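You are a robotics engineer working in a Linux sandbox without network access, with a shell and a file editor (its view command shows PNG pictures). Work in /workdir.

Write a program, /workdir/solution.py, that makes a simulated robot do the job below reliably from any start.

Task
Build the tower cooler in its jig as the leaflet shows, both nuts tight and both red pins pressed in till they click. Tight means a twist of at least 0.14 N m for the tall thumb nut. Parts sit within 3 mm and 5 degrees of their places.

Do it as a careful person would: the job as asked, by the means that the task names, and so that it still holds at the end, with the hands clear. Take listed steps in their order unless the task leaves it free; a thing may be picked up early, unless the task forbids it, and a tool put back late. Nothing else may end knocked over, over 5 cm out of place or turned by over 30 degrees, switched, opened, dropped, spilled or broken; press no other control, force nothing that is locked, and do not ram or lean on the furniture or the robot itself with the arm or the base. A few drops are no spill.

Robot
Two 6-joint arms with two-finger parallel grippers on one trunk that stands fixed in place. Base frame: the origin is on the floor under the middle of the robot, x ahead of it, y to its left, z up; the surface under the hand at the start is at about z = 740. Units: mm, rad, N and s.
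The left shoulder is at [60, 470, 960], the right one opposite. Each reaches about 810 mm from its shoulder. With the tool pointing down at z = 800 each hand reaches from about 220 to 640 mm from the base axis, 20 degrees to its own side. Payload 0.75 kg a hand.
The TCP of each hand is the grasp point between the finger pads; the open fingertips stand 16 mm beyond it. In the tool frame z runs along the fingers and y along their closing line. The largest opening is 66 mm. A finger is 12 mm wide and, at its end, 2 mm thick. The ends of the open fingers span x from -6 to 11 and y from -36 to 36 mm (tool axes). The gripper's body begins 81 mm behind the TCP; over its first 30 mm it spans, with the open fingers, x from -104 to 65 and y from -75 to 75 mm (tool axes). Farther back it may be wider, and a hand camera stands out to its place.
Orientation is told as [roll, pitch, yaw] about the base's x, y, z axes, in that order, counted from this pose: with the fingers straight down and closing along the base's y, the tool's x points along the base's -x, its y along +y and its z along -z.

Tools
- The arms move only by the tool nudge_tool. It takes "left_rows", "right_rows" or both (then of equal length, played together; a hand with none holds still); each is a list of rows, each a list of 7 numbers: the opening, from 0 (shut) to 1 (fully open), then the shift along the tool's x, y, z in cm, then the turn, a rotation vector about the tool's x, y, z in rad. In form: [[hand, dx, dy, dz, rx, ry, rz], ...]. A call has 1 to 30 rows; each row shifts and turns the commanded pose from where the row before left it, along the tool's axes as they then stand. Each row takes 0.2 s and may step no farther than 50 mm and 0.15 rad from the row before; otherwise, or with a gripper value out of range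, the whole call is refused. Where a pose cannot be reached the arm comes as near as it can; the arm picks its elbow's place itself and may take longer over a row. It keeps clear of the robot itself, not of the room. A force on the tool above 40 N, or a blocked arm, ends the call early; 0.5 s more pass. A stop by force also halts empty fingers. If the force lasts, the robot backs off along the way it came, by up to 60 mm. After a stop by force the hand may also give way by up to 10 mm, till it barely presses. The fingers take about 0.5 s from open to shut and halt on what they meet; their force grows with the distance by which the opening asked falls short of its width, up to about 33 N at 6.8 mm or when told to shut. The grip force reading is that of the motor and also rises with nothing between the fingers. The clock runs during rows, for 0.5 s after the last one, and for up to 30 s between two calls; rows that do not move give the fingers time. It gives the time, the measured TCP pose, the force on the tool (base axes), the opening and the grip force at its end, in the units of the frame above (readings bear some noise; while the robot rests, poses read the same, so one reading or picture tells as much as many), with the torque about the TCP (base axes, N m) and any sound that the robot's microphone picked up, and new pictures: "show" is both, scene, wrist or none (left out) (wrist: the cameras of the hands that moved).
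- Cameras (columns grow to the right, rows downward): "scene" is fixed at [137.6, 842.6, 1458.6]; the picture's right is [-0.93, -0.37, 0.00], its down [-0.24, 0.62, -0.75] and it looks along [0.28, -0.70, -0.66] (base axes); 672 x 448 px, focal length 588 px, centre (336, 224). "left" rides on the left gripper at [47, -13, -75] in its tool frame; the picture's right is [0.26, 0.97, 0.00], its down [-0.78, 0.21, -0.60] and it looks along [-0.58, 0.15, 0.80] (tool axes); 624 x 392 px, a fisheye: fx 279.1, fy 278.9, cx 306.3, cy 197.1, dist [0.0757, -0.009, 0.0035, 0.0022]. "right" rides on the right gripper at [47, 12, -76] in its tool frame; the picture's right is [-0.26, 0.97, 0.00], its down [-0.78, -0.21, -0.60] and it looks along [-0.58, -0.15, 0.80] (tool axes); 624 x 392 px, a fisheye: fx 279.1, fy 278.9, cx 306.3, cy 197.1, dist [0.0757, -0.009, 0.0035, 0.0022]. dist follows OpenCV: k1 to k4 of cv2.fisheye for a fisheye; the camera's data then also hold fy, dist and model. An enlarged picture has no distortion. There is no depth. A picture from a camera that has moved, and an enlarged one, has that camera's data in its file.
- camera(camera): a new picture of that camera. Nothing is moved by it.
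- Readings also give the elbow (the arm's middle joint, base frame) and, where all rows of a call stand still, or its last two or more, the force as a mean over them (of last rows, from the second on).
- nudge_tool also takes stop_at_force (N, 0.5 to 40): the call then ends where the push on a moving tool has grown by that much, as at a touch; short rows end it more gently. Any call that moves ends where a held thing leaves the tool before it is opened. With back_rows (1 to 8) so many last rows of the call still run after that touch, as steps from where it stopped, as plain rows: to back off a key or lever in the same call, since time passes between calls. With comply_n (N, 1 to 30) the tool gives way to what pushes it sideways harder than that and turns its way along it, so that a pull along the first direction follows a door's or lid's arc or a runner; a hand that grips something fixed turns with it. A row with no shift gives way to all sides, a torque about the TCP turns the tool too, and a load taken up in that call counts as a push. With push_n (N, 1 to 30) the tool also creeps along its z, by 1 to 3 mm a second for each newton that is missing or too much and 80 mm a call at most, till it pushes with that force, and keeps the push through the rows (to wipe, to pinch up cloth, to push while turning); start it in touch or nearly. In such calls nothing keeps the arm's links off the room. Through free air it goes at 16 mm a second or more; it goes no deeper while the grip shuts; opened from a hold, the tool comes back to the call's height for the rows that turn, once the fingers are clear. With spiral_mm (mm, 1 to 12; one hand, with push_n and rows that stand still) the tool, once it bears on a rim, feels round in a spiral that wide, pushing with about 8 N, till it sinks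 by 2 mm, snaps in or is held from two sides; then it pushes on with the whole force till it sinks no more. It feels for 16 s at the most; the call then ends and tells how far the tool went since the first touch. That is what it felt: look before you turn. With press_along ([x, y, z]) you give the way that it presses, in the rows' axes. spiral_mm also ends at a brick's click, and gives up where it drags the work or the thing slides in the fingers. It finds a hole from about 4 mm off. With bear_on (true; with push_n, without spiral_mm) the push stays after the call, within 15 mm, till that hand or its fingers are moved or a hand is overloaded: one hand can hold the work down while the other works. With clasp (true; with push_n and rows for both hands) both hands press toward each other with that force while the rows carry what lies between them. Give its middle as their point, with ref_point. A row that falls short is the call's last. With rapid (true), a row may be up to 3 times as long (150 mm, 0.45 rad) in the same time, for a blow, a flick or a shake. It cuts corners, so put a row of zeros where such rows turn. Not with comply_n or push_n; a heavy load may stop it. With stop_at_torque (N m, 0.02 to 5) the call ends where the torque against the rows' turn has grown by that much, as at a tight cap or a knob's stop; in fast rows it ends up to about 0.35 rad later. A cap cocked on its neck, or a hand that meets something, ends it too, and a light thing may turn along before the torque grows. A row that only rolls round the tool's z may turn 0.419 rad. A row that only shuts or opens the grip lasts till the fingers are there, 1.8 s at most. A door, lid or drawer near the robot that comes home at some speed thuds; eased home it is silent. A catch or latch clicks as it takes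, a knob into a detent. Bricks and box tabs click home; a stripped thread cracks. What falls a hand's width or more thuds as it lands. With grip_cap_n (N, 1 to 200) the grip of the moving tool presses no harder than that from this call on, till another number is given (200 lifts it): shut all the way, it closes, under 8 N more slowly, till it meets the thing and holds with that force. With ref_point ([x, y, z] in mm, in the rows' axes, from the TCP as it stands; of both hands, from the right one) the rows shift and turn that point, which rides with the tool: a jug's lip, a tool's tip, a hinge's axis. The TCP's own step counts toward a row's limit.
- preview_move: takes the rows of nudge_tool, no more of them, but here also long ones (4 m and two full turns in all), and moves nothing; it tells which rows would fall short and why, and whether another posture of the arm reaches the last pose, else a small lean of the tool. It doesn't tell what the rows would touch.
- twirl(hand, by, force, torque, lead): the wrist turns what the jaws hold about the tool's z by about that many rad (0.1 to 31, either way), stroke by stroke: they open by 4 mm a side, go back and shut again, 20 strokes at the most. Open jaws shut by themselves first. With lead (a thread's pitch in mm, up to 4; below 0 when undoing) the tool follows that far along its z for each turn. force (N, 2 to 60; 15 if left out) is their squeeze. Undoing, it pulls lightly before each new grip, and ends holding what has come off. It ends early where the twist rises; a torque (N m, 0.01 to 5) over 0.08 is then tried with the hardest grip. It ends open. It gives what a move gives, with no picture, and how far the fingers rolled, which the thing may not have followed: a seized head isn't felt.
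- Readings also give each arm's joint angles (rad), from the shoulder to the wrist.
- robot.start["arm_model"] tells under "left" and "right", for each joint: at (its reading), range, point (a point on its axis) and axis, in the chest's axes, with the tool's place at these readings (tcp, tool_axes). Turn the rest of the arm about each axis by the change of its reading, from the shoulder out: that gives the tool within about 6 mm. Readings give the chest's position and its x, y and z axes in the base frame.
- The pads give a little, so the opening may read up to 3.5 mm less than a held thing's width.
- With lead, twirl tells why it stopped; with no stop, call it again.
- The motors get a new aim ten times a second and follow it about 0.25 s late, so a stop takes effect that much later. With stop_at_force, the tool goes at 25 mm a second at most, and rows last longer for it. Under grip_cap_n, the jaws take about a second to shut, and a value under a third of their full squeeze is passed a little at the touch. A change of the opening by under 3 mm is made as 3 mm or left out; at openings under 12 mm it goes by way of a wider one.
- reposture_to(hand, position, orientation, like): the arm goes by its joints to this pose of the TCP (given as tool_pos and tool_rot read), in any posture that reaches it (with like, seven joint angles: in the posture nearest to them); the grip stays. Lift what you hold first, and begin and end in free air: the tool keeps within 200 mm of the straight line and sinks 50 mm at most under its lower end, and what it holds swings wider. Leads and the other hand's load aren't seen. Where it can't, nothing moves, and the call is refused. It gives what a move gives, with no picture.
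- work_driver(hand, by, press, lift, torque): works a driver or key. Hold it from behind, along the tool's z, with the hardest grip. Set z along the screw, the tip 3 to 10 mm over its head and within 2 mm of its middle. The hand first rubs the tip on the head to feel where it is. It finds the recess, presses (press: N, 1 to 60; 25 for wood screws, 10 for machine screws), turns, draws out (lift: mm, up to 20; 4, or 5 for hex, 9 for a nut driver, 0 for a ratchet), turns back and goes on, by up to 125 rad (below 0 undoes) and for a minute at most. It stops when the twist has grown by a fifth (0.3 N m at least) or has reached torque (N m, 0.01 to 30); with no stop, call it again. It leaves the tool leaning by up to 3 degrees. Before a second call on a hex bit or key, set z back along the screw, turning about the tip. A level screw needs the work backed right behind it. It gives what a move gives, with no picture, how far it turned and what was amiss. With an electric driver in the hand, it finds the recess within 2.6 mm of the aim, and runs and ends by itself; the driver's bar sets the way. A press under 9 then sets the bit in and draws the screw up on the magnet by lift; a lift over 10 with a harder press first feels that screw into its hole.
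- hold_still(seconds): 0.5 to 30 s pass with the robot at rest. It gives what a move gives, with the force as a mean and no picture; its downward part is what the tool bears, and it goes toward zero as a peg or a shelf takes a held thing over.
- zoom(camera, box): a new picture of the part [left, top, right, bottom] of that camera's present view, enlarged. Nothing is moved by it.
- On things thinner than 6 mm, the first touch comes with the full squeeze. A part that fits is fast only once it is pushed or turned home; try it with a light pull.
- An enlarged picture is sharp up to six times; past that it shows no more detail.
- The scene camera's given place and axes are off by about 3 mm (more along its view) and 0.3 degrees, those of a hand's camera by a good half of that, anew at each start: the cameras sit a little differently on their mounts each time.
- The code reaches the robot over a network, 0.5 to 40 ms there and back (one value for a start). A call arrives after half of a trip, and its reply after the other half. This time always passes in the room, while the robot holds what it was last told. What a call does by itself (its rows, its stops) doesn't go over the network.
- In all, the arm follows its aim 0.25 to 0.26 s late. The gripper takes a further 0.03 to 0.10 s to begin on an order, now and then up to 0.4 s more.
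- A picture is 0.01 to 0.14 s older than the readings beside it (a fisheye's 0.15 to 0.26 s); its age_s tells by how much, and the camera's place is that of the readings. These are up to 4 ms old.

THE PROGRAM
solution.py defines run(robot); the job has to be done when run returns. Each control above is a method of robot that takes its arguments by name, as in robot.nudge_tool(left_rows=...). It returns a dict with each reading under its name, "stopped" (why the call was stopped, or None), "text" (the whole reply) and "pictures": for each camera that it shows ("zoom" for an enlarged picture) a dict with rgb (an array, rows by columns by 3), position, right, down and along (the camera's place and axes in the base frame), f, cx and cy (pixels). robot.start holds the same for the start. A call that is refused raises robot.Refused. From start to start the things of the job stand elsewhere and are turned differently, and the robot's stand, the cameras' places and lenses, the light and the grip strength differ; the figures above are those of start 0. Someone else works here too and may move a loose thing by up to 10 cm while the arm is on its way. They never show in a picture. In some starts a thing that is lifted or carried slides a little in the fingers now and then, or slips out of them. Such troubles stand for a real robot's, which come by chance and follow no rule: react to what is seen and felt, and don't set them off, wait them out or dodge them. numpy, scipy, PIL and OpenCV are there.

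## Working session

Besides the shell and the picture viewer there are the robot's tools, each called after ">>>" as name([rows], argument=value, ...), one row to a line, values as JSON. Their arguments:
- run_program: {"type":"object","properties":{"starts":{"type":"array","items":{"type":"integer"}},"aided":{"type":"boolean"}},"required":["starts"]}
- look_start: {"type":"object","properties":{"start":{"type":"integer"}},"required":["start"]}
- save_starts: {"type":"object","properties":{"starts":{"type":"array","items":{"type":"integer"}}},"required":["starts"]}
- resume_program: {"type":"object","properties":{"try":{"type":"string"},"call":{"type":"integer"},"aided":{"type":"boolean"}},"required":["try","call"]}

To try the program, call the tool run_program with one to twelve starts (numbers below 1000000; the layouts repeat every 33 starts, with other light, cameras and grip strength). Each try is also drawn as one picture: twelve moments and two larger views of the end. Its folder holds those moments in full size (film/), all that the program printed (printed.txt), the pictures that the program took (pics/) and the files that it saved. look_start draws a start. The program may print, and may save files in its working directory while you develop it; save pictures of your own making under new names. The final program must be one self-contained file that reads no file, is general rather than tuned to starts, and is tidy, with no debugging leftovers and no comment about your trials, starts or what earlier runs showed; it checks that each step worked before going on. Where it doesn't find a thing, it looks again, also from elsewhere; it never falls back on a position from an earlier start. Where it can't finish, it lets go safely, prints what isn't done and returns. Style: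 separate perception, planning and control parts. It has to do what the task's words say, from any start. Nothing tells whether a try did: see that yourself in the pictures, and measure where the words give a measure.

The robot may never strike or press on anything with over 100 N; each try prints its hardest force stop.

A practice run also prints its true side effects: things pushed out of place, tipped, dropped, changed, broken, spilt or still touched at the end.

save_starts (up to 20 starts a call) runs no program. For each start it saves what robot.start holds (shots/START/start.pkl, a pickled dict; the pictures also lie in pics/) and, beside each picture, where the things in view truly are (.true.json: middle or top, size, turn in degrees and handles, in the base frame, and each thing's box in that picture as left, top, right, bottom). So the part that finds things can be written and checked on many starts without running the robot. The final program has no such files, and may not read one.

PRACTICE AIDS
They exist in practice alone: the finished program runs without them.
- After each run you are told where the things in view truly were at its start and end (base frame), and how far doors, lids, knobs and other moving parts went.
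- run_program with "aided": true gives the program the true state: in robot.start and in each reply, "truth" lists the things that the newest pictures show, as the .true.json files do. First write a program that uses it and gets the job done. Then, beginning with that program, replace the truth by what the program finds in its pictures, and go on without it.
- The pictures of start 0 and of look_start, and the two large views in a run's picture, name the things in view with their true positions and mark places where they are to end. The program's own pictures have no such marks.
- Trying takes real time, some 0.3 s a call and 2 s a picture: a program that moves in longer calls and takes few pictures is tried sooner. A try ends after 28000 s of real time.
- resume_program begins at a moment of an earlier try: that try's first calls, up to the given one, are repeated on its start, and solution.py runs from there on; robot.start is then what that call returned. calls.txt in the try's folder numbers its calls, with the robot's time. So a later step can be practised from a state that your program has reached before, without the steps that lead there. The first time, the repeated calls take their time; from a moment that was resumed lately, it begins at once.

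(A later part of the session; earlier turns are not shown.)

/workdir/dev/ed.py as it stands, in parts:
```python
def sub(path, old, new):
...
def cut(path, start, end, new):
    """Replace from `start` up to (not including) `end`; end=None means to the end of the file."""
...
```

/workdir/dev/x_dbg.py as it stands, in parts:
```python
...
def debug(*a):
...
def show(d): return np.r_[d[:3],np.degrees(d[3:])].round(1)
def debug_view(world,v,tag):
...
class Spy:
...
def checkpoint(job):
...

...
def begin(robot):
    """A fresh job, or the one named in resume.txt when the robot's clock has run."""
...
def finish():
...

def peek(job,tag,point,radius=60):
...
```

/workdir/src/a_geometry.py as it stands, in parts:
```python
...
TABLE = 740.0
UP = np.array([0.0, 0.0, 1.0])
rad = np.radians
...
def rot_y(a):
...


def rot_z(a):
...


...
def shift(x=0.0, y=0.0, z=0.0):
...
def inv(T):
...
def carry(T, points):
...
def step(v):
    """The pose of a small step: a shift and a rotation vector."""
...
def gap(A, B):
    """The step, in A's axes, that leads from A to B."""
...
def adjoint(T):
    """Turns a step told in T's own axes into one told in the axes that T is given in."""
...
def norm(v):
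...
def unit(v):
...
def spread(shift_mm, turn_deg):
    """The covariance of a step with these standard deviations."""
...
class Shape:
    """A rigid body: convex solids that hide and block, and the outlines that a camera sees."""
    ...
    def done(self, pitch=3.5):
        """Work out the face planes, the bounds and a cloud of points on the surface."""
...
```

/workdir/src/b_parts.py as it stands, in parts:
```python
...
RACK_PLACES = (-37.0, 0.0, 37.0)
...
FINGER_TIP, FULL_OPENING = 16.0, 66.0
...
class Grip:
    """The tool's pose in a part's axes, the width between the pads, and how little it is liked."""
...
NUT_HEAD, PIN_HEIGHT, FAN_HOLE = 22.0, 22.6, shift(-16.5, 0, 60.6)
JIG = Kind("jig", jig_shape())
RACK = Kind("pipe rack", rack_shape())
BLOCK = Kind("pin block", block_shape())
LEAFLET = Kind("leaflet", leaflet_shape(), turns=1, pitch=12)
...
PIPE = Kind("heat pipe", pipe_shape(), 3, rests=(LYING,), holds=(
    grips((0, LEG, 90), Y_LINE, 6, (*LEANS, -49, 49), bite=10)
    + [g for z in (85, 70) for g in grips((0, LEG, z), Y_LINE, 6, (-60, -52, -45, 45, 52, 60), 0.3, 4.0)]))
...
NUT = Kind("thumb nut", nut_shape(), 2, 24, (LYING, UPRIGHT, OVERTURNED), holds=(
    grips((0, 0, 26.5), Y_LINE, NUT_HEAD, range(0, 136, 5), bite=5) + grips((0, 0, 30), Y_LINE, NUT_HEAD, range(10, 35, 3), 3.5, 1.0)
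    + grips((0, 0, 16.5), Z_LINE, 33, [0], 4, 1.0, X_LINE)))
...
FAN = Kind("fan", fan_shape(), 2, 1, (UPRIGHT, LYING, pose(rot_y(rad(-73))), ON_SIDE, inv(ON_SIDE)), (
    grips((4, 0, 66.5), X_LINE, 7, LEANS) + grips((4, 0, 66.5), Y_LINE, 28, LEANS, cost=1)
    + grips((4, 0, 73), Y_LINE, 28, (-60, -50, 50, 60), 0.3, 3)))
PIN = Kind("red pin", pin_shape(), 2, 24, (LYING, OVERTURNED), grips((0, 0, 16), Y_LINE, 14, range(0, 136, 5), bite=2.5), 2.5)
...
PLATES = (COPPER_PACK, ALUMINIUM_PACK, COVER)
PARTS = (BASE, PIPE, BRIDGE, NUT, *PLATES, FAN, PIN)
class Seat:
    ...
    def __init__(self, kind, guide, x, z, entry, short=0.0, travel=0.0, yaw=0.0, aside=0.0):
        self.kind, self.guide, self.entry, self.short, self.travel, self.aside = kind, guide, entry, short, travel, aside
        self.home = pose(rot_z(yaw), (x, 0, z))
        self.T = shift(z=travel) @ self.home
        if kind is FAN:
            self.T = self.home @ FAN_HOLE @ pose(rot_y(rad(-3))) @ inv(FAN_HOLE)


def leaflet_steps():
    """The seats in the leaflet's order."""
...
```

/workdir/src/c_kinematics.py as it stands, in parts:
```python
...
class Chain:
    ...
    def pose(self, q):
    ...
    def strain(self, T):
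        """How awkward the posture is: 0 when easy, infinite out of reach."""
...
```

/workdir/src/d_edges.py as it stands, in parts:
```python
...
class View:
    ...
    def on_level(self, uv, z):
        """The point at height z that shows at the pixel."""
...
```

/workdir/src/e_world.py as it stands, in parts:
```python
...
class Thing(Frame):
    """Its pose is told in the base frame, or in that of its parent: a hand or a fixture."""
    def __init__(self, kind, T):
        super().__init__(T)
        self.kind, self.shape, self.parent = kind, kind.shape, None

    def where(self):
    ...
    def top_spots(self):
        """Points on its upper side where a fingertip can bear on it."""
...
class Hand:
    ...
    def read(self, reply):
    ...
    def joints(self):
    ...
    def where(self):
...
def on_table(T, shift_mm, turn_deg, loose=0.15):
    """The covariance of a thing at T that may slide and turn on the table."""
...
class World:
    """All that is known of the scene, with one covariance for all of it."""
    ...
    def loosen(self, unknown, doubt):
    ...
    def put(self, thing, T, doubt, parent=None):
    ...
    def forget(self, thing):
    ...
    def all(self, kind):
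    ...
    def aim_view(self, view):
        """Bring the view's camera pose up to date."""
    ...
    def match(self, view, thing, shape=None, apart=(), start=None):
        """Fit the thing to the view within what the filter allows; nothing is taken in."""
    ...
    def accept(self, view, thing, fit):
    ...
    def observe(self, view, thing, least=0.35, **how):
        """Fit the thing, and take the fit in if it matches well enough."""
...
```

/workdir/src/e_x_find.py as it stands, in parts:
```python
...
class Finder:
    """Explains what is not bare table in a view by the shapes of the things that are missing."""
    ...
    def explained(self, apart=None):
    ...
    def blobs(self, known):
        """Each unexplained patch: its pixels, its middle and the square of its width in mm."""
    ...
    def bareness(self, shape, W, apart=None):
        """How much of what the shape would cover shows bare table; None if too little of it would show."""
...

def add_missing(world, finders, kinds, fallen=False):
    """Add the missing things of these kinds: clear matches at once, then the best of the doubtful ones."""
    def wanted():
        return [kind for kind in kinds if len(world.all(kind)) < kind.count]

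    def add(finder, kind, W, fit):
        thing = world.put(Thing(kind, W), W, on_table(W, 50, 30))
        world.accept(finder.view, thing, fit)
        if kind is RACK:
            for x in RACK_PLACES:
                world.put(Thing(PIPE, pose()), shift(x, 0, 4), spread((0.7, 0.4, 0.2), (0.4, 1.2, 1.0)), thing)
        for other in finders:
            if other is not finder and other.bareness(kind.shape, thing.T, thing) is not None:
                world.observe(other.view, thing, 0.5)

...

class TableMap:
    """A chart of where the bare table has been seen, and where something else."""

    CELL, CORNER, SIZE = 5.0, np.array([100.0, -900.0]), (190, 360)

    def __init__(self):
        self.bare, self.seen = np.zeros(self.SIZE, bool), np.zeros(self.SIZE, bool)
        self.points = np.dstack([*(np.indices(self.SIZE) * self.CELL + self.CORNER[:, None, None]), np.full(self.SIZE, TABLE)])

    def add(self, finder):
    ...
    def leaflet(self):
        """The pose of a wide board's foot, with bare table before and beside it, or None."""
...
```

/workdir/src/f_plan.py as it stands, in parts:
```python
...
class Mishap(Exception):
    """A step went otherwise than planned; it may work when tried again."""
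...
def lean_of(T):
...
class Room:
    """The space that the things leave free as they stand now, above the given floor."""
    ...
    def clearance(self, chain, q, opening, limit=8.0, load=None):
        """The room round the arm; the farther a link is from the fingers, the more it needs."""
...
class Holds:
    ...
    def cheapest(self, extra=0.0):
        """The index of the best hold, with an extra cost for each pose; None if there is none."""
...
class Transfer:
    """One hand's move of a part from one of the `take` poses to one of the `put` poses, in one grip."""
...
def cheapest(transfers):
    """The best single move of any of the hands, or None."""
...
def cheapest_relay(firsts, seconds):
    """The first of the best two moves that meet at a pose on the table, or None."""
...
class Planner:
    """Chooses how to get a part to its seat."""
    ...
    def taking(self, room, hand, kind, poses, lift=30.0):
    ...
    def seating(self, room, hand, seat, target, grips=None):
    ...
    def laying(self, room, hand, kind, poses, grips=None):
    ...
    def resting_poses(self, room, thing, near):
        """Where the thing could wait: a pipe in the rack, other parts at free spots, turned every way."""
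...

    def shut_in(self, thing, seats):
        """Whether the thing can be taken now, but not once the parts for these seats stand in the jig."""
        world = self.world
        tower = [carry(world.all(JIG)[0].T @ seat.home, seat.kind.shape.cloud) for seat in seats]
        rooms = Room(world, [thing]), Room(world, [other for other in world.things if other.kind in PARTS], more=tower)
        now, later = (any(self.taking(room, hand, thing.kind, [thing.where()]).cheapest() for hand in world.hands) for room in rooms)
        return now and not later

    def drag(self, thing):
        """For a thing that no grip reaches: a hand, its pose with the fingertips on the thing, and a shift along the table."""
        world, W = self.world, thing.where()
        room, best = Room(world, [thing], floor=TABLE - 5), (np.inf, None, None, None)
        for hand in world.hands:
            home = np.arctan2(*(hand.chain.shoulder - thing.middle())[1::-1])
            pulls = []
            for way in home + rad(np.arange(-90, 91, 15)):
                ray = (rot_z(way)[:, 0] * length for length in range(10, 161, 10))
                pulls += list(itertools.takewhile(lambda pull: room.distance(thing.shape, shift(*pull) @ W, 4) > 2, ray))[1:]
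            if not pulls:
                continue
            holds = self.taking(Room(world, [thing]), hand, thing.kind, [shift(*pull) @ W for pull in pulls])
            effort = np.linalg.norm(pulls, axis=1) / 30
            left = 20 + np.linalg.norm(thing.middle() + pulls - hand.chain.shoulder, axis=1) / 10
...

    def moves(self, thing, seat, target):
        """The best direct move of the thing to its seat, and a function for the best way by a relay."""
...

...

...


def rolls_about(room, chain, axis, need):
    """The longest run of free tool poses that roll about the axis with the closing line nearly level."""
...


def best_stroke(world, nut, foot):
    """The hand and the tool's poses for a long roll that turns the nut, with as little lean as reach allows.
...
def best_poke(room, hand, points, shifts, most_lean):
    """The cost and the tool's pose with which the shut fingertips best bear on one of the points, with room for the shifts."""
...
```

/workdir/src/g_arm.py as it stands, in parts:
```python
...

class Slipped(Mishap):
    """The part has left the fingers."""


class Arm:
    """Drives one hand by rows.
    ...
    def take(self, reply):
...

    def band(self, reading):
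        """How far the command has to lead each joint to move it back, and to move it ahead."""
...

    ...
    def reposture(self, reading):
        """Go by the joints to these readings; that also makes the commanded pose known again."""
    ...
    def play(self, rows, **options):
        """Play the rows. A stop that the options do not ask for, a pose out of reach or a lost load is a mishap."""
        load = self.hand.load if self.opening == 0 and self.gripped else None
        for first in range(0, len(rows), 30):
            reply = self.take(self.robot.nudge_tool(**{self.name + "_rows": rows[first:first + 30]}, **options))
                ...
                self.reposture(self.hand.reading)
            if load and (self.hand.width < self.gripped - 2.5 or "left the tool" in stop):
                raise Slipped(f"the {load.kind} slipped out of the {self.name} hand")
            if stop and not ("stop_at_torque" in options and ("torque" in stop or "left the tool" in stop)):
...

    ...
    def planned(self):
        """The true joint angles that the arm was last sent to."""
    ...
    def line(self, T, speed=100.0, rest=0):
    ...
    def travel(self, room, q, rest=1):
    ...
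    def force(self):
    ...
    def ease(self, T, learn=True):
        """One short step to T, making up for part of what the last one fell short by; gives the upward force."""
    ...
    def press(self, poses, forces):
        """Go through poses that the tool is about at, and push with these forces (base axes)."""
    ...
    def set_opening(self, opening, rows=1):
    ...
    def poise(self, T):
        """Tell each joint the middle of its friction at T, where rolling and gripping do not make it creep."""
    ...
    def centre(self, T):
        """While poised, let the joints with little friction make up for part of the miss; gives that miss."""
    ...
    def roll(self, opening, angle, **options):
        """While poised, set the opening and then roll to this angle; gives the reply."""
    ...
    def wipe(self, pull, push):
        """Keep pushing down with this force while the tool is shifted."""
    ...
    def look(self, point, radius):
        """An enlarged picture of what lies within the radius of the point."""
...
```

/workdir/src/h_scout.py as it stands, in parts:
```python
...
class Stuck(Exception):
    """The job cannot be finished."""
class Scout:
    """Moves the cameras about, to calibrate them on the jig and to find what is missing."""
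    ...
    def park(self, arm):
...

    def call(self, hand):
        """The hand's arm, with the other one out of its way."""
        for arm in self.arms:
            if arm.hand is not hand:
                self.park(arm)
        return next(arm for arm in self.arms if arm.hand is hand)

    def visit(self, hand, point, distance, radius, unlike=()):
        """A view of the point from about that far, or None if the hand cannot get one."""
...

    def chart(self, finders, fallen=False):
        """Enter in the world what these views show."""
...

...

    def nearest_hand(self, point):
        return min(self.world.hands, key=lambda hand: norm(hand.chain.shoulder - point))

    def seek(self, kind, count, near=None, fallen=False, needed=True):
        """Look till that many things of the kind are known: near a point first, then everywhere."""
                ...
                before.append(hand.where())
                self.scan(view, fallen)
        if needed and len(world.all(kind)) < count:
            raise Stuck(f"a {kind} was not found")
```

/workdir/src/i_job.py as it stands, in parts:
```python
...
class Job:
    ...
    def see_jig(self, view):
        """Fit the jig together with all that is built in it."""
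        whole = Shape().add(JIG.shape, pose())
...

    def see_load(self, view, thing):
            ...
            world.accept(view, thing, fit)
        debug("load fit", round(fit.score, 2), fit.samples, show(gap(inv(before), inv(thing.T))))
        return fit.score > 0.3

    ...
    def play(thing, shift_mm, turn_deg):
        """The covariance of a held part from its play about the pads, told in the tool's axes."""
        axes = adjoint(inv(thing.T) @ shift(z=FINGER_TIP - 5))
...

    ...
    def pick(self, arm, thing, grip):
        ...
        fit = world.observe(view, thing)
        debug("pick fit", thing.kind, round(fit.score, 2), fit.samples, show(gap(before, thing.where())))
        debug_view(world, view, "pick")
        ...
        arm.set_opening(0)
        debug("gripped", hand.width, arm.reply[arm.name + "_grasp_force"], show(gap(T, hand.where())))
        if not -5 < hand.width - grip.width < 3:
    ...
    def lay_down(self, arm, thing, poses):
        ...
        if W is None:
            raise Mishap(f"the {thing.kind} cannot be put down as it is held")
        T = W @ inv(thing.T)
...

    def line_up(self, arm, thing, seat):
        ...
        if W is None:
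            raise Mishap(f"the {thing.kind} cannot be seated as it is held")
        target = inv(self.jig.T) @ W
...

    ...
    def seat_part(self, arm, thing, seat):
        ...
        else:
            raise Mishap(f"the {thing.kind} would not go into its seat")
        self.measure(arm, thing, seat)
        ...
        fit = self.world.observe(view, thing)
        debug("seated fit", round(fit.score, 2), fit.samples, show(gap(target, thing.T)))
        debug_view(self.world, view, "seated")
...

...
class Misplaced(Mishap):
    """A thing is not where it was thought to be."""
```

```bash
cd /workdir; cp src/i_job.py dev/old_i_job.txt
cat > src/e_y_tower.py <<'EOF'


# =====================================================================================
# Perception: the tower so far, and the part in the hand
# =====================================================================================

class Tower:
    """The jig and the parts that have been put into it, by their seats."""

    def __init__(self, world):
        self.world, self.jig, self.parts = world, world.all(JIG)[0], {}

    def enter(self, seat, thing, target):
        """Note that the thing has been let go at this twin of the seat's pose."""
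        self.parts[seat], thing.home = thing, seat.home @ inv(seat.T) @ target
        self.world.put(thing, shift(z=seat.travel) @ thing.home, spread(0.6, 1.0), self.jig)

    def see(self, view, apart=None):
        """Fit the jig together with all that is built in it."""
        whole, parts = Shape().add(JIG.shape, pose()), [thing for thing in self.parts.values() if thing is not apart]
        for thing in parts:
            whole.add(thing.shape, thing.T)
        fit = self.world.observe(view, self.jig, 0.3, shape=whole.done(1000), apart=parts)
        debug("jig fit", round(fit.score, 2), fit.samples, self.jig.T[:3, 3])

    def bias(self, view, seat):
        """How far the parts that guide into the seat stand off their places, at its mouth."""
        shifts = []
        for guide in (thing for thing in self.parts.values() if thing.kind is seat.guide):
            self.world.loosen(guide, spread(0.1, (0.1, 0.4, 0.2)) if guide.kind is PIPE else spread((0.3, 0.3, 0.1), 0.2))
            fit = self.world.observe(view, guide, 0.5)
            shifts.append(carry(guide.T @ inv(guide.home), seat.mouth) - seat.mouth)
            debug("  guide", round(fit.score, 2), fit.samples, shifts[-1])
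        return np.clip(np.mean(shifts or [np.zeros(3)], axis=0), -1.5, 1.5) * (1, 1, 0)

    def locate(self, view, seat, heights):
        """Fit the seat's part at the best of these heights over its home; gives whether it is seen there."""
        world, thing = self.world, self.parts[seat]
        doubt = spread((0.6, 0.6, 1.2), 1.0) if len(heights) == 1 else spread((1, 1, 2), 3)

        def score(height):
            return world.match(view, world.put(thing, shift(z=height) @ thing.home, doubt, self.jig)).score

        self.see(view, thing)
        world.put(thing, shift(z=max(heights, key=score)) @ thing.home, doubt, self.jig)
        fit = world.observe(view, thing, 0.42)
        debug("seated fit", round(fit.score, 2), fit.samples, show(gap(thing.home, thing.T)))
        debug_view(world, view, "seated")
        return fit.score >= 0.42

    def sits(self, seat, height=0.0):
        """Whether the seat's part is at this height over its home."""
        thing = self.parts[seat]
        off = gap(shift(z=height) @ thing.home, thing.T)
        return norm(off[:2]) < 2.5 and -3.5 < off[2] < 2.5 and norm(off[3:]) < rad(4)


def play_in_grip(thing, shift_mm, turn_deg):
    """The covariance of a held part from its play about the pads, told in the tool's axes."""
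    axes = adjoint(inv(thing.T) @ shift(z=FINGER_TIP - 5))
    return axes @ spread(np.array(shift_mm), np.array(turn_deg)) @ axes.T


def see_load(world, view, thing):
    """Fit the held part, which may have slid or swung in the fingers."""
    world.loosen(thing, play_in_grip(thing, (0.7, 0.1, 0.7), (0.4, 1.5, 0.4)))
    before = thing.T
    fit = world.match(view, thing)
    if fit.score < 0.5:
        world.loosen(thing, play_in_grip(thing, (3, 0.3, 3), (1, 9, 2)))
        pad = shift(z=FINGER_TIP - 5)
        starts = [inv(view.hand.mount.T) @ pad @ pose(rot_y(rad(a))) @ inv(pad) @ thing.T for a in range(-24, 25, 4)]
        fits = [fit, world.match(view, thing)] + [world.match(view, thing, start=T) for T in starts]
        fit = max(fits, key=lambda f: f.score)
    if fit.score > 0.3:
        world.accept(view, thing, fit)
    debug("load fit", round(fit.score, 2), fit.samples, show(gap(inv(before), inv(thing.T))))
EOF
cat > src/i_handle.py <<'EOF'


# =====================================================================================
# Control: taking, moving and seating parts
# =====================================================================================

class Misplaced(Mishap):
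    """A thing is not where it was thought to be."""

    def __init__(self, thing):
        super().__init__(f"a {thing.kind} is not where it was")
        self.thing = thing


class Handler:
    def __init__(self, scout, planner, tower):
        self.scout, self.planner, self.tower, self.world, self.jig = scout, planner, tower, scout.world, tower.jig

    def see_closely(self, arm, thing):
        """Measure a thing anew from where the hand is."""
        world, view = self.world, arm.look(thing.middle(), max(thing.shape.radius + 22, 60 * (thing.parent is self.jig)))
        if thing.parent is None:
            world.loosen(thing, on_table(thing.T, 2.5, 6 if thing.kind.round else 2.5, 0))
        elif thing.parent is self.jig:
            self.tower.see(view, thing)
        else:
            world.observe(view, thing.parent)
        before = thing.where()
        fit = world.observe(view, thing)
        debug("pick fit", thing.kind, round(fit.score, 2), fit.samples, show(gap(before, thing.where())))
        debug_view(world, view, "pick")
        if fit.score < 0.35 and thing not in self.tower.parts.values():
            raise Misplaced(thing)

    def rise_clear(self, arm, least=20):
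        """Go straight up till the hand and its load are free of all things."""
        room, chain, T = Room(self.world, floor=TABLE - 20), arm.chain, arm.chain.pose(arm.planned())
        rise = next((height for height in range(least, 130, 5) if room.clearance(
            chain, chain.joints(shift(z=height) @ T), arm.hand.width, 8, arm.hand.load) > 7), least + 40)
        arm.line(shift(z=rise) @ T, 60)

    def pick(self, arm, thing, grip):
        world, hand, chain = self.world, arm.hand, arm.chain
        room, T = Room(world, [thing]), thing.where() @ grip.T
        before = chain.joints(T @ shift(z=-Planner.BACK_OFF))
        gap_mm = next((g for g in (8, 6.5) if room.clearance(chain, chain.joints(T), grip.width + 2 * g) > 3), Planner.PICK_GAP)
        opening = min(grip.width + 2 * gap_mm, FULL_OPENING)
        wide_view = grip.width < 20 and thing.parent is None and room.clearance(chain, before, FULL_OPENING) > 7
        arm.opening = FULL_OPENING if wide_view else opening
        arm.travel(Room(world), before)
        self.see_closely(arm, thing)
        T, arm.opening = thing.where() @ grip.T, opening
        arm.line(T @ shift(z=-28))
        free = arm.ease(T @ shift(z=-20))
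        for back in (12, 5, 0, 0, 0, 0):
            if arm.ease(T @ shift(z=-back)) > free + 4.5 or not back and norm((hand.where() - T)[:2, 3]) < 1.5:
                break
        slid = gap(T, hand.where()) * (1, 0, 1, 0, 1, 0)
        arm.set_opening(0)
        debug("gripped", hand.width, arm.reply[arm.name + "_grasp_force"], show(gap(T, hand.where())))
        if not -5 < hand.width - grip.width < 3:
            arm.set_opening(max(opening, hand.width + 8))
            arm.line(T @ shift(z=-Planner.BACK_OFF))
            raise Misplaced(thing)
        thing.T = inv(grip.T @ step(slid))
        world.put(thing, thing.T, play_in_grip(thing, (1.5, 0.8, 1.5), (1.5, 3, 2)), hand)
        self.rise_clear(arm)

    def hold_for(self, holds):
        """The best of the part's poses for the grip that it is held in, or None."""
        index = holds.cheapest()
        return index and holds.parts[index[0], index[2]]

    def release(self, arm):
        arm.set_opening(arm.hand.width + 2 * Planner.RELEASE_GAP + 2)

    def lay_down(self, arm, thing, poses):
        """Put the held part on the table or into the rack, at the best of these poses."""
        world, hand = self.world, arm.hand
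        see_load(world, arm.look(thing.middle(), thing.shape.radius + 20), thing)
        W = self.hold_for(self.planner.laying(Room(world), hand, thing.kind, poses, [Grip(inv(thing.T), hand.width, 0)]))
        if W is None:
            raise Mishap(f"the {thing.kind} cannot be put down as it is held")
        T = W @ inv(thing.T)
        arm.travel(Room(world), arm.chain.joints(shift(z=25) @ T), 0)
        free = arm.ease(shift(z=15) @ T)
        for height in (7, 1, -3, -6):
            if arm.ease(shift(z=height) @ T, height > 0) > free + 2:
                break
        W = shift(*(thing.where() - W)[:2, 3]) @ W
        self.release(arm)
        world.put(thing, W, on_table(W, 2, 3))
        arm.line(shift(z=30) @ hand.where(), 80, rest=1)

    def touch(self, hand, thing, T):
        """Bring the shut fingertips down on the thing; T is the tool's pose as the thing is thought to lie."""
        arm, on_thing = self.scout.call(hand), inv(thing.where()) @ T
        arm.opening = 30.0
        arm.travel(Room(self.world), arm.chain.joints(shift(z=30) @ T))
        self.see_closely(arm, thing)
        T, arm.opening = pose(T[:3, :3], (thing.where() @ on_thing)[:3, 3]), 0.0
        free = np.median([arm.ease(shift(z=height) @ T, height < 14) for height in (20, 14, 9, 5)])
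        for height in (2, -1, -4, -7):
            if arm.ease(shift(z=height) @ T, height > 0) > free + 2.5:
                break
        return arm, T

    def drag(self, thing):
        """Draw a thing that no grip reaches nearer, with the fingertips on its top."""
        hand, T, pull = self.planner.drag(thing)
        if hand is None:
            raise Stuck(f"a {thing.kind} is out of reach")
        debug("DRAG", thing.kind, thing.middle(), hand.name, pull, np.degrees(lean_of(T)))
        arm, _ = self.touch(hand, thing, T)
        start = hand.where()
        arm.wipe(pull, 4)
        debug("wiped", (hand.where() - start)[:3, 3], arm.force())
        self.world.put(thing, shift(*(hand.where() - start)[:2, 3]) @ thing.T, on_table(thing.T, 5, 10))
        arm.line(shift(z=35) @ hand.where(), 60)
        self.scout.find_again(thing)

    def poke(self, seat, pushes):
        """Push the seat's part down with the shut fingertips, harder each time; gives the arm and whether it clicked."""
        thing, room = self.tower.parts[seat], Room(self.world, [self.tower.parts[seat]])
        pokes = [(*best_poke(room, hand, thing.top_spots()[:1], (30 * UP, -4 * UP), 36), hand) for hand in self.world.hands]
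        _, T, hand = min(pokes, key=lambda poke: poke[0] + 0.3 * self.scout.arm_of(poke[2]).parked)
        if T is None:
            raise Mishap(f"the {thing.kind} cannot be pushed down")
        debug("poke", hand.name, np.degrees(lean_of(T)))
        arm, T = self.touch(hand, thing, T)
        for push in pushes:
            T[2, 3] = hand.where()[2, 3]
            clicked = "click" in arm.press([T] * 3, [-push * UP] * 3)["text"]
            debug("pushed", push, hand.where()[:3, 3] - thing.top_spots()[0], arm.force(), arm.reply["text"][:60], clicked)
            if clicked:
                break
        arm.line(shift(z=35) @ T, 60)
        arm.set_opening(30)
        return arm, clicked

    def line_up(self, arm, thing, seat):
        """Bring the held part over its seat and measure both; gives the twin of the seat's pose that it faces."""
        world, hand, chain = self.world, arm.hand, arm.chain
        W = self.hold_for(self.planner.seating(Room(world), hand, seat, self.jig.T @ seat.T, [Grip(inv(thing.T), hand.width, 0)]))
        if W is None:
            raise Mishap(f"the {thing.kind} cannot be seated as it is held")
        target = inv(self.jig.T) @ W
        T = self.jig.T @ shift(seat.aside, 0, seat.entry + 28) @ target @ inv(thing.T)
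        if thing.kind in PLATES:
            beside = shift(*(-40 * unit(T[:3, 0] * (1, 1, 0)))) @ T
            T = beside if np.isfinite(chain.strain(beside)) else T
        arm.travel(Room(world), chain.joints(T))
        self.measure(arm, thing, seat)
        return target

    def measure(self, arm, thing, seat):
        """Measure the held part and the tower in one picture; gives how far the seat's mouth is off its place."""
        seat_middle = carry(self.jig.T @ seat.T, (0, 0, seat.entry / 2))
        view = arm.look((thing.middle() + seat_middle) / 2, max(thing.shape.radius + 15, 60))
        see_load(self.world, view, thing)
        self.tower.see(view)
        bias = self.tower.bias(view, seat)
        debug_view(self.world, view, "over")
        return bias

    def insert(self, arm, thing, seat, target):
        """Lower the held part into its seat till it meets something or may be let go; gives how much is missing."""
        def tool(height, x=0.0, y=0.0, yaw=0.0):
            return self.jig.T @ shift(x, y, height) @ target @ pose(rot_z(yaw)) @ inv(thing.T)

        def offset():
            found = (inv(self.jig.T) @ thing.where() - target)[:3, 3]
            debug("  at", found, np.degrees(gap(self.jig.T @ target, thing.where())[3:]), arm.force(), arm.hand.width)
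            return found

        def rub(height, size, push):
            turn = np.linspace(0, 4 * np.pi, 13)
            ways = np.c_[np.cos(turn), np.sin(turn), rad(0.5) * np.sin(1.5 * turn)] * size * np.abs(np.sin(turn / 4))[:, None] ** 0.5
            arm.press([tool(height, *way) for way in ways], [np.r_[0.2 * way[:2], -push] for way in ways])
            debug("rubbed", size)

        chain, room = arm.chain, Room(self.world)
        lowest = next((h for h in np.arange(0, seat.short, 2.0)
                       if room.clearance(chain, chain.joints(tool(h)), arm.hand.width + 8, 3) > 1.5), seat.short)
        arm.line(tool(seat.entry + 23), 80)
        free = [arm.ease(tool(seat.entry + 17)), arm.ease(tool(seat.entry + 12))]
        target = shift(*self.measure(arm, thing, seat)) @ target
        free.append(arm.ease(tool(seat.entry + 8)))
        for aim in seat.entry + np.array([5, 4, 3.2, 2.4, 1.6]):
            free.append(arm.ease(tool(aim)))
            now = offset()
            if norm(now[:2]) < 0.9 or now[2] < seat.entry + 1.2:
                break
        now, free, rubs, push = now[2], np.median(free), 0, 0.0
        while aim > -9 and now > lowest + (2.2 if push > 2.5 else 1 if lowest else -5):
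            aim -= min(4.5 if now > seat.entry - 6 or now < 16 else 8, max(now - lowest, 3))
            push = arm.ease(tool(aim), push < 1.5) - free
            now = before = offset()[2]
            if push > 3 and now > lowest + 2.2 or now - aim > 12:
                if rubs < 2:
                    rubs += 1
                    rub(now, 1 + rubs, 2 + rubs)
                    now, push = offset()[2], arm.force()[2] - free
                    aim = now - max(push, 1.5)
                if now > before - 1 and rubs == 2:
                    break
        return now - lowest

    def seat_part(self, arm, thing, seat):
        target = self.line_up(arm, thing, seat)
        for _ in range(3):
            if -3.5 < self.insert(arm, thing, seat, target) < min(3.5, 0.45 * seat.entry):
                self.release(arm)
                self.tower.enter(seat, thing, target)
                arm.line(shift(z=35) @ arm.hand.where(), 80, rest=1)
                return
            arm.line(self.jig.T @ shift(z=seat.entry + 30) @ target @ inv(thing.T), 60)
        arm.hand.shunned.append(self.jig.T @ target @ inv(thing.T))
        raise Mishap(f"the {thing.kind} would not go into its seat")

    def inspect(self, arm, seat, height):
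        """Whether the seat's part is this high over its home; in doubt, it is looked at from elsewhere too."""
        tower, thing, earlier = self.tower, self.tower.parts[seat], [arm.hand.where()]
        radius = max(thing.shape.radius + 20, 70)
        if tower.locate(arm.look(thing.middle(), radius), seat, [height]) and tower.sits(seat, height):
            return True
        for _ in range(3):
            view = self.scout.visit(arm.hand, thing.middle(), 200, radius + 20, earlier)
            earlier.append(arm.hand.where())
            if view and tower.locate(view, seat, np.arange(0, seat.travel + seat.entry + 3, 3)):
                return tower.sits(seat, height)
        raise Misplaced(tower.parts.pop(seat))
EOF
cat > src/j_fasten.py <<'EOF'


# =====================================================================================
# Control: turning a nut
# =====================================================================================

TIGHT, BEARING, FREE_RUNNING = 0.24, 0.15, 0.07


def wring(arm, T, span):
    """Turn the nut at T: by long strokes till it bears, then by steps of a few degrees, in which
    the pads do not creep and the twist (N m) can be read. Gives whether it became tight."""
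    def squeeze_and_roll(opening, angle, **options):
        reply = arm.roll(opening, angle, **options)
        debug("wrung", round(turned / 6.283, 2), round(np.degrees(angle)), round(arm.twist(), 3), arm.hand.width, arm.reply[arm.name + "_grasp_force"], arm.force(), bool(reply["stopped"]))
        if arm.hand.width < NUT_HEAD - 4:
            arm.roll(wide, 0.0)
            raise Mishap("the fingers have missed a nut")
        return reply

    wide, turned, short_strokes, twist = NUT_HEAD + 6, 0.0, 0, 0.0
    arm.poise(T)
    for dry in range(8):
        arm.roll(wide, (-1) ** dry * min(span / 2, rad(20)))
        if arm.centre(T) < 1.5 and dry > 1:
            break
    while twist < TIGHT and turned < 11 * 2 * np.pi and short_strokes < 24:
        arm.roll(wide, -rad(6) if twist > FREE_RUNNING else -span / 2)
        arm.centre(T @ shift(z=1.5 * (short_strokes > 8)))
        if twist > FREE_RUNNING:
            short_strokes, twist = short_strokes + 1, 0.0
            for angle in rad([-2, 2, 6]):
                if twist < TIGHT:
                    squeeze_and_roll(0.0, angle)
                    twist = max(twist, arm.twist())
        else:
            stopped = squeeze_and_roll(NUT_HEAD - 4.5 if turned < 2 * np.pi else 0.0, span / 2, stop_at_torque=BEARING)["stopped"]
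            turned, twist = turned + span, BEARING if stopped or arm.twist() > 0.1 else 0.0
    arm.roll(wide, 0.0)
    return twist >= TIGHT


def screw_down(handler, seat):
    """Tighten the nut that stands on its stud; gives the arm and whether the nut became tight."""
    world, jig, nut = handler.world, handler.jig, handler.tower.parts[seat]
    hand, tools = best_stroke(world, nut, (jig.T @ seat.home)[:3, 3])
    if hand is None:
        raise Stuck("there is no room to turn a nut")
    span = rad(5) * (len(tools) - 1)
    middle, arm = inv(jig.T) @ tools[0] @ pose(rot_z(span / 2)), handler.scout.call(hand)
    debug("screw", hand.name, np.degrees(span), np.degrees(lean_of(middle)))
    arm.opening = NUT_HEAD + 6
    arm.travel(Room(world), arm.chain.joints(jig.T @ middle @ shift(z=-38)))
    handler.see_closely(arm, nut)
    middle = shift(*np.clip((nut.T - nut.home)[:2, 3], -1, 1)) @ middle
    for back in (26, 18, 11, 6, 2, 0):
        arm.ease(jig.T @ middle @ shift(z=-back), back < 18)
    tight = wring(arm, jig.T @ middle, min(span, rad(120)))
    arm.line(hand.where() @ shift(z=-35), 60)
    arm.line(shift(z=10) @ hand.where(), 60, rest=1)
    return arm, tight
EOF
rm src/i_job.py
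cat > src/k_job.py <<'EOF'


# =====================================================================================
# The job, step by step
# =====================================================================================

class Job:
    def __init__(self, robot):
        self.robot, self.world, self.to_do = robot, World(robot.start), leaflet_steps()
        self.arms = [Arm(robot, self.world, hand) for hand in self.world.hands]
        self.scout = Scout(self.world, self.arms)
        self.planner = Planner(self.world, self.scout.table)
        self.tower = self.handler = None

    def persist(self, action, *args, tries=8):
        """Do the action; after a mishap, find out how things stand and do it again."""
        trouble = None
        for _ in range(tries):
            try:
                if trouble:
                    self.recover(trouble)
                return action(*args)
            except (Mishap, self.robot.Refused) as mishap:
                print(f"{mishap}; trying again")
                debug("TROUBLE", repr(mishap))
                trouble = mishap
        raise Stuck(str(trouble))

    def recover(self, trouble):
        """Free the hands, and find what has gone astray."""
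        astray = [trouble.thing] if isinstance(trouble, Misplaced) else []
        for arm in self.arms:
            if arm.parked or self.handler is None:
                continue
            load = arm.hand.load
            arm.reposture(arm.hand.reading)
            if load and not arm.holds():
                astray += self.account_for(load)
            self.handler.rise_clear(arm)
            if arm.hand.load:
                self.handler.lay_down(arm, load, self.planner.resting_poses(Room(self.world), load, load.middle()))
        for thing in astray:
            self.scout.find_again(thing)

    def account_for(self, thing):
        """A part that has slipped is looked for in its seat if it was over it; else it is astray."""
        seat, T = self.to_do[0], inv(self.tower.jig.T) @ thing.where()
        target = min(seat.T @ seat.kind.twins, key=lambda twin: norm(gap(twin, T)[3:]))
        if thing.kind is seat.kind and norm((T - target)[:2, 3]) < 4:
            self.tower.enter(seat, thing, target)
            return []
        self.world.forget(thing)
        return [thing]

    def loose(self, kind):
        """The parts of the kind that are still to be built in; one that is stuck in the jig comes first."""
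        things = [thing for thing in self.world.all(kind) if thing not in self.tower.parts.values()]
        return [thing for thing in things if thing.parent is self.tower.jig] or things

    def make_way(self):
        """Move the parts that the growing tower would shut in to where they can be reached."""
        for index, seat in enumerate(self.to_do):
            if self.to_do[index - 1].kind is not seat.kind:
                for thing in self.loose(seat.kind):
                    move = self.planner.rescue(thing, seat, self.to_do[:index])
                    if move:
                        debug("RESCUE", thing.kind, thing.middle(), move.hand.name, move.target[:3, 3])
                        arm = self.scout.call(move.hand)
                        self.handler.pick(arm, thing, move.grip)
                        self.handler.lay_down(arm, thing, [move.target])

    def fetch(self, seat):
        """Get a part for the seat into a grip in which it can be seated."""
        for _ in range(8):
            self.scout.seek(seat.kind, sum(other.kind is seat.kind for other in self.tower.parts) + 1)
            thing, move, direct = self.planner.choose(self.loose(seat.kind), seat)
            if move is None:
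                self.handler.drag(thing)
                continue
            debug("MOVE", thing.kind, thing.middle(), move.hand.name, "direct" if direct else "relay", round(move.cost, 1), "lean", np.degrees(lean_of(thing.where() @ move.grip.T)).round(), np.degrees(lean_of(move.grip.T)).round())
            arm = self.scout.call(move.hand)
            self.handler.pick(arm, thing, move.grip)
            if direct:
                return arm, thing
            self.handler.lay_down(arm, thing, [move.target])
        raise Stuck(f"the {seat.kind} could not be brought within reach")

    def fit_part(self, seat):
        """Seat the next part, fasten it if it is a nut or pin, and check it."""
        handler, tower = self.handler, self.tower
        if seat not in tower.parts:
            handler.seat_part(*self.fetch(seat), seat)
        arm = next((arm for arm in self.arms if not arm.parked), self.arms[0])
        placed = handler.inspect(arm, seat, seat.travel) or seat.travel and tower.sits(seat)
        if seat.kind is NUT:
            arm, tight = screw_down(handler, seat)
            if not tight:
                raise Mishap("a nut has not become tight")
        elif seat.kind is PIN:
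            arm, clicked = handler.poke(seat, (8, 14, 20, 26, 31))
            if not clicked:
                raise Mishap("a pin has not clicked")
        elif placed:
            return
        else:
            arm, _ = handler.poke(seat, (4, 7))
        if not handler.inspect(arm, seat, 0.0):
            if not seat.travel:
                tower.parts.pop(seat)
            raise Mishap(f"the {seat.kind} does not sit in its place")

    def prepare(self):
        self.persist(self.scout.survey, tries=2)
        self.tower = Tower(self.world)
        self.handler = Handler(self.scout, self.planner, self.tower)
        self.persist(self.make_way)

    def build(self):
        self.prepare()
        while self.to_do:
            self.persist(self.fit_part, self.to_do[0])
            self.to_do.pop(0)

    def withdraw(self):
        """Put down what is still held, and take both hands away."""
        for arm in self.arms:
            try:
                if arm.hand.load:
                    self.recover(None)
                self.scout.park(arm)
            except (Mishap, Stuck, self.robot.Refused) as trouble:
                print(trouble)
EOF
cd dev; cat > /tmp/e.py <<'EOF'
from ed import *
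sub('b_parts.py','''        self.T = shift(z=travel) @ self.home
        if kind is FAN:
            self.T = self.home @ FAN_HOLE @ pose(rot_y(rad(-3))) @ inv(FAN_HOLE)
''','''        self.T = shift(z=travel) @ self.home
        if kind is FAN:
            self.T = self.home @ FAN_HOLE @ pose(rot_y(rad(-3))) @ inv(FAN_HOLE)
        self.mouth = (self.T @ FAN_HOLE if kind is FAN else self.T)[:3, 3] + entry * UP
''')
sub('e_world.py','self.kind, self.shape, self.parent = kind, kind.shape, None','self.kind, self.shape, self.parent, self.home = kind, kind.shape, None, None')
sub('g_arm.py','''        load = self.hand.load if self.opening == 0 and self.gripped else None
        for first''','''        load = self.hand.load if self.holds() else None
        for first''')
sub('g_arm.py','''            if load and (self.hand.width < self.gripped - 2.5 or "left the tool" in stop):
                raise Slipped(f"the {load.kind} slipped out of the {self.name} hand")''','''            if load and (not self.holds() or "left the tool" in stop):
                self.gripped = None
                raise Mishap(f"the {load.kind} slipped out of the {self.name} hand")''')
sub('g_arm.py','''class Slipped(Mishap):
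    """The part has left the fingers."""


''','')
sub('g_arm.py','''    def band(self, reading):''','''    def holds(self):
        """Whether the shut fingers still stand as far apart as when they gripped."""
        return self.opening == 0 and self.gripped is not None and self.hand.width > max(self.gripped - 2.5, 1.5)

    def band(self, reading):''')
sub('h_scout.py','''    def call(self, hand):
        """The hand's arm, with the other one out of its way."""
        for arm in self.arms:
            if arm.hand is not hand:
                self.park(arm)
        return next(arm for arm in self.arms if arm.hand is hand)
''','''    def arm_of(self, hand):
        return self.arms[self.world.hands.index(hand)]

    def call(self, hand):
        """The hand's arm, with the other one out of its way."""
        for arm in self.arms:
            if arm.hand is not hand:
                self.park(arm)
        return self.arm_of(hand)
''')
cut('h_scout.py','    def chart(self, finders, fallen=False):','    def nearest_hand','''    def chart(self, finders):
        """Enter in the world what these views show; once work has begun, a part may also have fallen over."""
        world = self.world
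        for finder in finders:
            world.aim_view(finder.view)
            self.table.add(finder)
        foot = None if world.all(LEAFLET) else self.table.leaflet()
        if foot is not None:
            world.put(Thing(LEAFLET, foot), foot, on_table(foot, 4, 1))
        add_missing(world, finders, [RACK])
        add_pipes_in_rack(world, finders)
        add_missing(world, finders, [BLOCK, *(kind for kind in PARTS if self.charted or kind is not PIPE)], self.charted)
        self.riddles = [finder.view.on_level(uv.mean(0), TABLE + 8) for finder in finders
                        for uv, area in finder.blobs(finder.explained()) if area > 150]

    def scan(self, view):
        """Check the loose things that the view shows, drop those that are gone, and add the missing."""
        world, finder = self.world, Finder(self.world, view)
        for thing in [thing for thing in world.things if thing.parent is None and thing.kind in PARTS]:
            if finder.bareness(thing.shape, thing.T, thing) is not None:
                world.loosen(thing, on_table(thing.T, 1.5, 2, 0))
                fit = world.observe(view, thing, 0.45)
                if fit.score < 0.45 and (finder.bareness(thing.shape, thing.T, thing) or 0) > 0.45:
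                    debug("gone", thing.kind, thing.T[:3, 3])
                    world.forget(thing)
        self.chart([finder])
        debug_view(world, view, "scan")

''')
sub('h_scout.py','def seek(self, kind, count, near=None, fallen=False, needed=True):','def seek(self, kind, count, near=None, needed=True):')
sub('h_scout.py','self.scan(view, fallen)','self.scan(view)')
sub('h_scout.py','''            raise Stuck(f"a {kind} was not found")''','''            raise Stuck(f"a {kind} was not found")

    def find_again(self, thing):
        """Drop what is known of the thing, and look for it from its last place on."""
        if thing in self.world.things:
            self.world.forget(thing)
        self.seek(thing.kind, len(self.world.all(thing.kind)) + 1, thing.middle() * (1, 1, 0) + TABLE * UP)''')
sub('e_x_find.py','''class TableMap:''','''def add_pipes_in_rack(world, finders):
    """Add the missing pipes that a view shows in the rack's free slots."""
    for rack, x, finder in itertools.product(world.all(RACK), RACK_PLACES, finders):
        taken = [pipe.where()[:3, 3] for pipe in world.all(PIPE)]
        if len(taken) < PIPE.count and all(norm(place - carry(rack.T, (x, 0, 4))) > 15 for place in taken):
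            pipe = world.put(Thing(PIPE, pose()), shift(x, 0, 4), PIPE_IN_RACK, rack)
            fit = world.observe(finder.view, pipe, 0.5)
            if fit.score < 0.5 or fit.samples < 100:
                world.forget(pipe)


class TableMap:''')
sub('e_x_find.py','spread((0.7, 0.4, 0.2), (0.4, 1.2, 1.0)), thing)','PIPE_IN_RACK, thing)')
sub('e_x_find.py','''def add_missing(world''','''PIPE_IN_RACK = spread((0.7, 0.4, 0.2), (0.4, 1.2, 1.0))


def add_missing(world''')
cut('f_plan.py','    def shut_in(self, thing, seats):','    def drag(self','''    def rescue(self, thing, seat, earlier):
        """If the thing can be taken now, but not once the earlier seats are filled, a move to where it can be."""
        world = self.world
        tower = [carry(world.all(JIG)[0].T @ other.home, other.kind.shape.cloud) for other in earlier]
        later = Room(world, [other for other in world.things if other.kind in PARTS], more=tower)
        if any(self.taking(later, hand, thing.kind, [thing.where()]).cheapest() for hand in world.hands):
            return None
        return self.moves(thing, seat, tower)[1]()

''')
cut('f_plan.py','    def moves(self, thing, seat, target):','def rolls_about','''    def moves(self, thing, seat, tower=()):
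        """The best direct move of the thing to its seat, and a function for the best first move of a relay.

        `tower` holds the clouds of what will have been built between the relay's two moves."""
        world, kind = self.world, thing.kind
        room, later = Room(world, [thing]), Room(world, [thing], more=tower)
        takes = [self.taking(room, hand, kind, [thing.where()], 45.0 if thing.parent else 30.0) for hand in world.hands]
        seats = [self.seating(later, hand, seat, world.all(JIG)[0].T @ seat.T) for hand in world.hands]

        def by_relay():
            reaching = [take.hand for take in takes if np.isfinite(take.cost).any()]
            near = np.array([310.0, 0]) if len(reaching) != 1 else np.array([310.0, -40.0 * reaching[0].chain.side])
            poses = self.resting_poses(room, thing, near)
            return poses and cheapest_relay(
                [Transfer(take, self.laying(room, take.hand, kind, poses)) for take in takes],
                [Transfer(self.taking(later, put.hand, kind, poses), put) for put in seats]) or None

        return cheapest([Transfer(*pair) for pair in zip(takes, seats)]), by_relay

    def choose(self, things, seat):
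        """One of the things, its next move (None if no grip reaches it), and whether that leads straight to the seat."""
        options = [(thing, *self.moves(thing, seat)) for thing in things]
        options.sort(key=lambda option: option[1].cost if option[1] else np.inf)
        first, direct, _ = options[0]
        if direct is None or direct.cost > 9:
            for thing, _, by_relay in options:
                move = by_relay()
                if move and (direct is None or move.cost + 3 < direct.cost):
                    return thing, move, False
        return first, direct, True


''')
EOF
python3 /tmp/e.py 2>&1 || PYTHONPATH=. python3 /tmp/e.py
cat > x_run1.py <<'EOF'
def run(robot):
    robot=Spy(robot); job,fresh=begin(robot)
    try:
        if fresh:
            job.prepare()
            for h in job.world.hands: debug(h.name,np.degrees(h.offset.value),show(gap(h.given_mount,h.mount.T)))
        while job.to_do:
            checkpoint(job)
            job.persist(job.fit_part,job.to_do[0],tries=5); job.to_do.pop(0)
            peek(job,'done',job.tower.jig.T[:3,3]+(0,0,70),110)
        checkpoint(job)
    except Exception as e:
        debug(traceback.format_exc()); print(repr(e), 'at step', 19-len(job.to_do))
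    try: job.withdraw()
    except Exception as e: debug(traceback.format_exc()); print(repr(e))
    finish()
EOF
python3 build.py x_dbg.py x_run1.py; cat lib.py | head -40; cat t2.py | head -20
```

```text
Traceback (most recent call last):
  File "/tmp/e.py", line 1, in <module>
    from ed import *
ModuleNotFoundError: No module named 'ed'
2545 lines
import glob, os, pickle, sys, time
os.environ['OPENBLAS_NUM_THREADS']='1'
for _f in sorted(glob.glob('/workdir/src/*.py')): exec(compile(open(_f).read(),_f,'exec'))
np.set_printoptions(precision=2,suppress=True,linewidth=200)
def mont(ims,n,fn,scale=1):
    H=max(i.shape[0] for i in ims); W=max(i.shape[1] for i in ims)
    ims=[np.pad(i,((0,H-i.shape[0]),(0,W-i.shape[1]),(0,0))) for i in ims]
    while len(ims)%n: ims.append(ims[0]*0)
    m=np.vstack([np.hstack(ims[i:i+n]) for i in range(0,len(ims),n)])
    if scale!=1: m=cv2.resize(m,None,fx=scale,fy=scale,interpolation=cv2.INTER_AREA if scale<1 else cv2.INTER_CUBIC)
    cv2.imwrite(fn,m[...,::-1])
def gam(im,g=0.6): return (255*(im/255.)**g).astype('u1')
def campose(p): 
    R=np.array([p['right'],p['down'],p['along']]).T; u,_,v=np.linalg.svd(R); return pose(u@v,p['position'])
def draw(im,view,shape,T,others=(),col=(255,0,255),k=1):
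    P,uv,n,_=edge_samples(view,shape,T,others,count=1500,pitch=4/k)
    for u in (uv+.5)*k-.5:
        x,y=int(round(u[0])),int(round(u[1])); im[y,x]=col
    return im
def load5(s): return pickle.load(open(f'/workdir/runs/005_start{s}/data.pkl','rb'))
DEBUG=[0]
def debug(*a):
    if DEBUG[0]: print(*a)
def mkview(world,rec):
    tag,h,reading,width,pic=rec[:5]
    hand=[x for x in world.hands if x.name==h][0]
    v=View(pic,None); v.hand,v.reading=hand,reading
    v.screens=[(shape,inv(hand.mount.T)@T,2.0) for shape,T in fingers_at(width)]
    world.aim_view(v); return v
def overlay(world,v,things=None):
    im=gam(v.rgb,.7).copy()
    for t in things or world.things:
        if isinstance(t.parent,Hand) and t.parent is not v.hand: continue
        T=world.expect(v,t)[0]
        try: draw(im,v,t.shape,T,world.in_front(v,t.shape,T,(t,)))
        except Exception as e: pass
    return im
def load_ck(path):
    g=globals(); src=open('/workdir/dev/x_dbg.py').read(); keep={k:g[k] for k in ('debug','debug_view','show') if k in g}
    exec(src,g); g.update(keep); return load_state(path,None)
from lib import *
import json
def truth(s): return json.load(open(f'../shots/{s}/pics/000_scene.true.json'))['things']
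NAMES={'grooved base':BASE,'clamp bridge':BRIDGE,'copper fin pack':COPPER_PACK,'aluminium fin pack':ALUMINIUM_PACK,'top cover':COVER,'clip-on fan':FAN,'tall thumb nut':NUT,'u-shaped heat pipe':PIPE}
def calibrated(s):
    S,V,LOG=pickle.load(open(f'../runs/006_start{s}/data.pkl','rb')); w=World(S)
    for i in (11,12,13,5,6,4):
        v=mkview(w,V[i])
        if not w.all(JIG): add_missing(w,[Finder(w,v)],[JIG])
        elif w.observe(v,w.all(JIG)[0],.55).score<.55: print('rejoin',s,i,Finder(w,v).rejoin(w.all(JIG)[0]))
    return S,V,w
if __name__=='__main__':
  for s in map(int,sys.argv[1:]):
    S,V,w=calibrated(s); t0=time.time(); DEBUG[0]=len(sys.argv)==2
    F=[Finder(w,mkview(w,r)) for r in V if r[0]=='survey']; tm=TableMap()
    for f in F: w.aim_view(f.view); tm.add(f)
    L=tm.leaflet(); print(s,'leaflet',None if L is None else (L[:2,3],np.degrees(np.arctan2(L[1,0],L[0,0]))),w.all(JIG)[0].T[:2,3])
    if L is not None: w.put(Thing(LEAFLET,L),L,on_table(L,5,1))
    for kinds in ([RACK],[BLOCK,BASE,BRIDGE,NUT,*PLATES,FAN,PIN]):
        add_missing(w,F,kinds)
```

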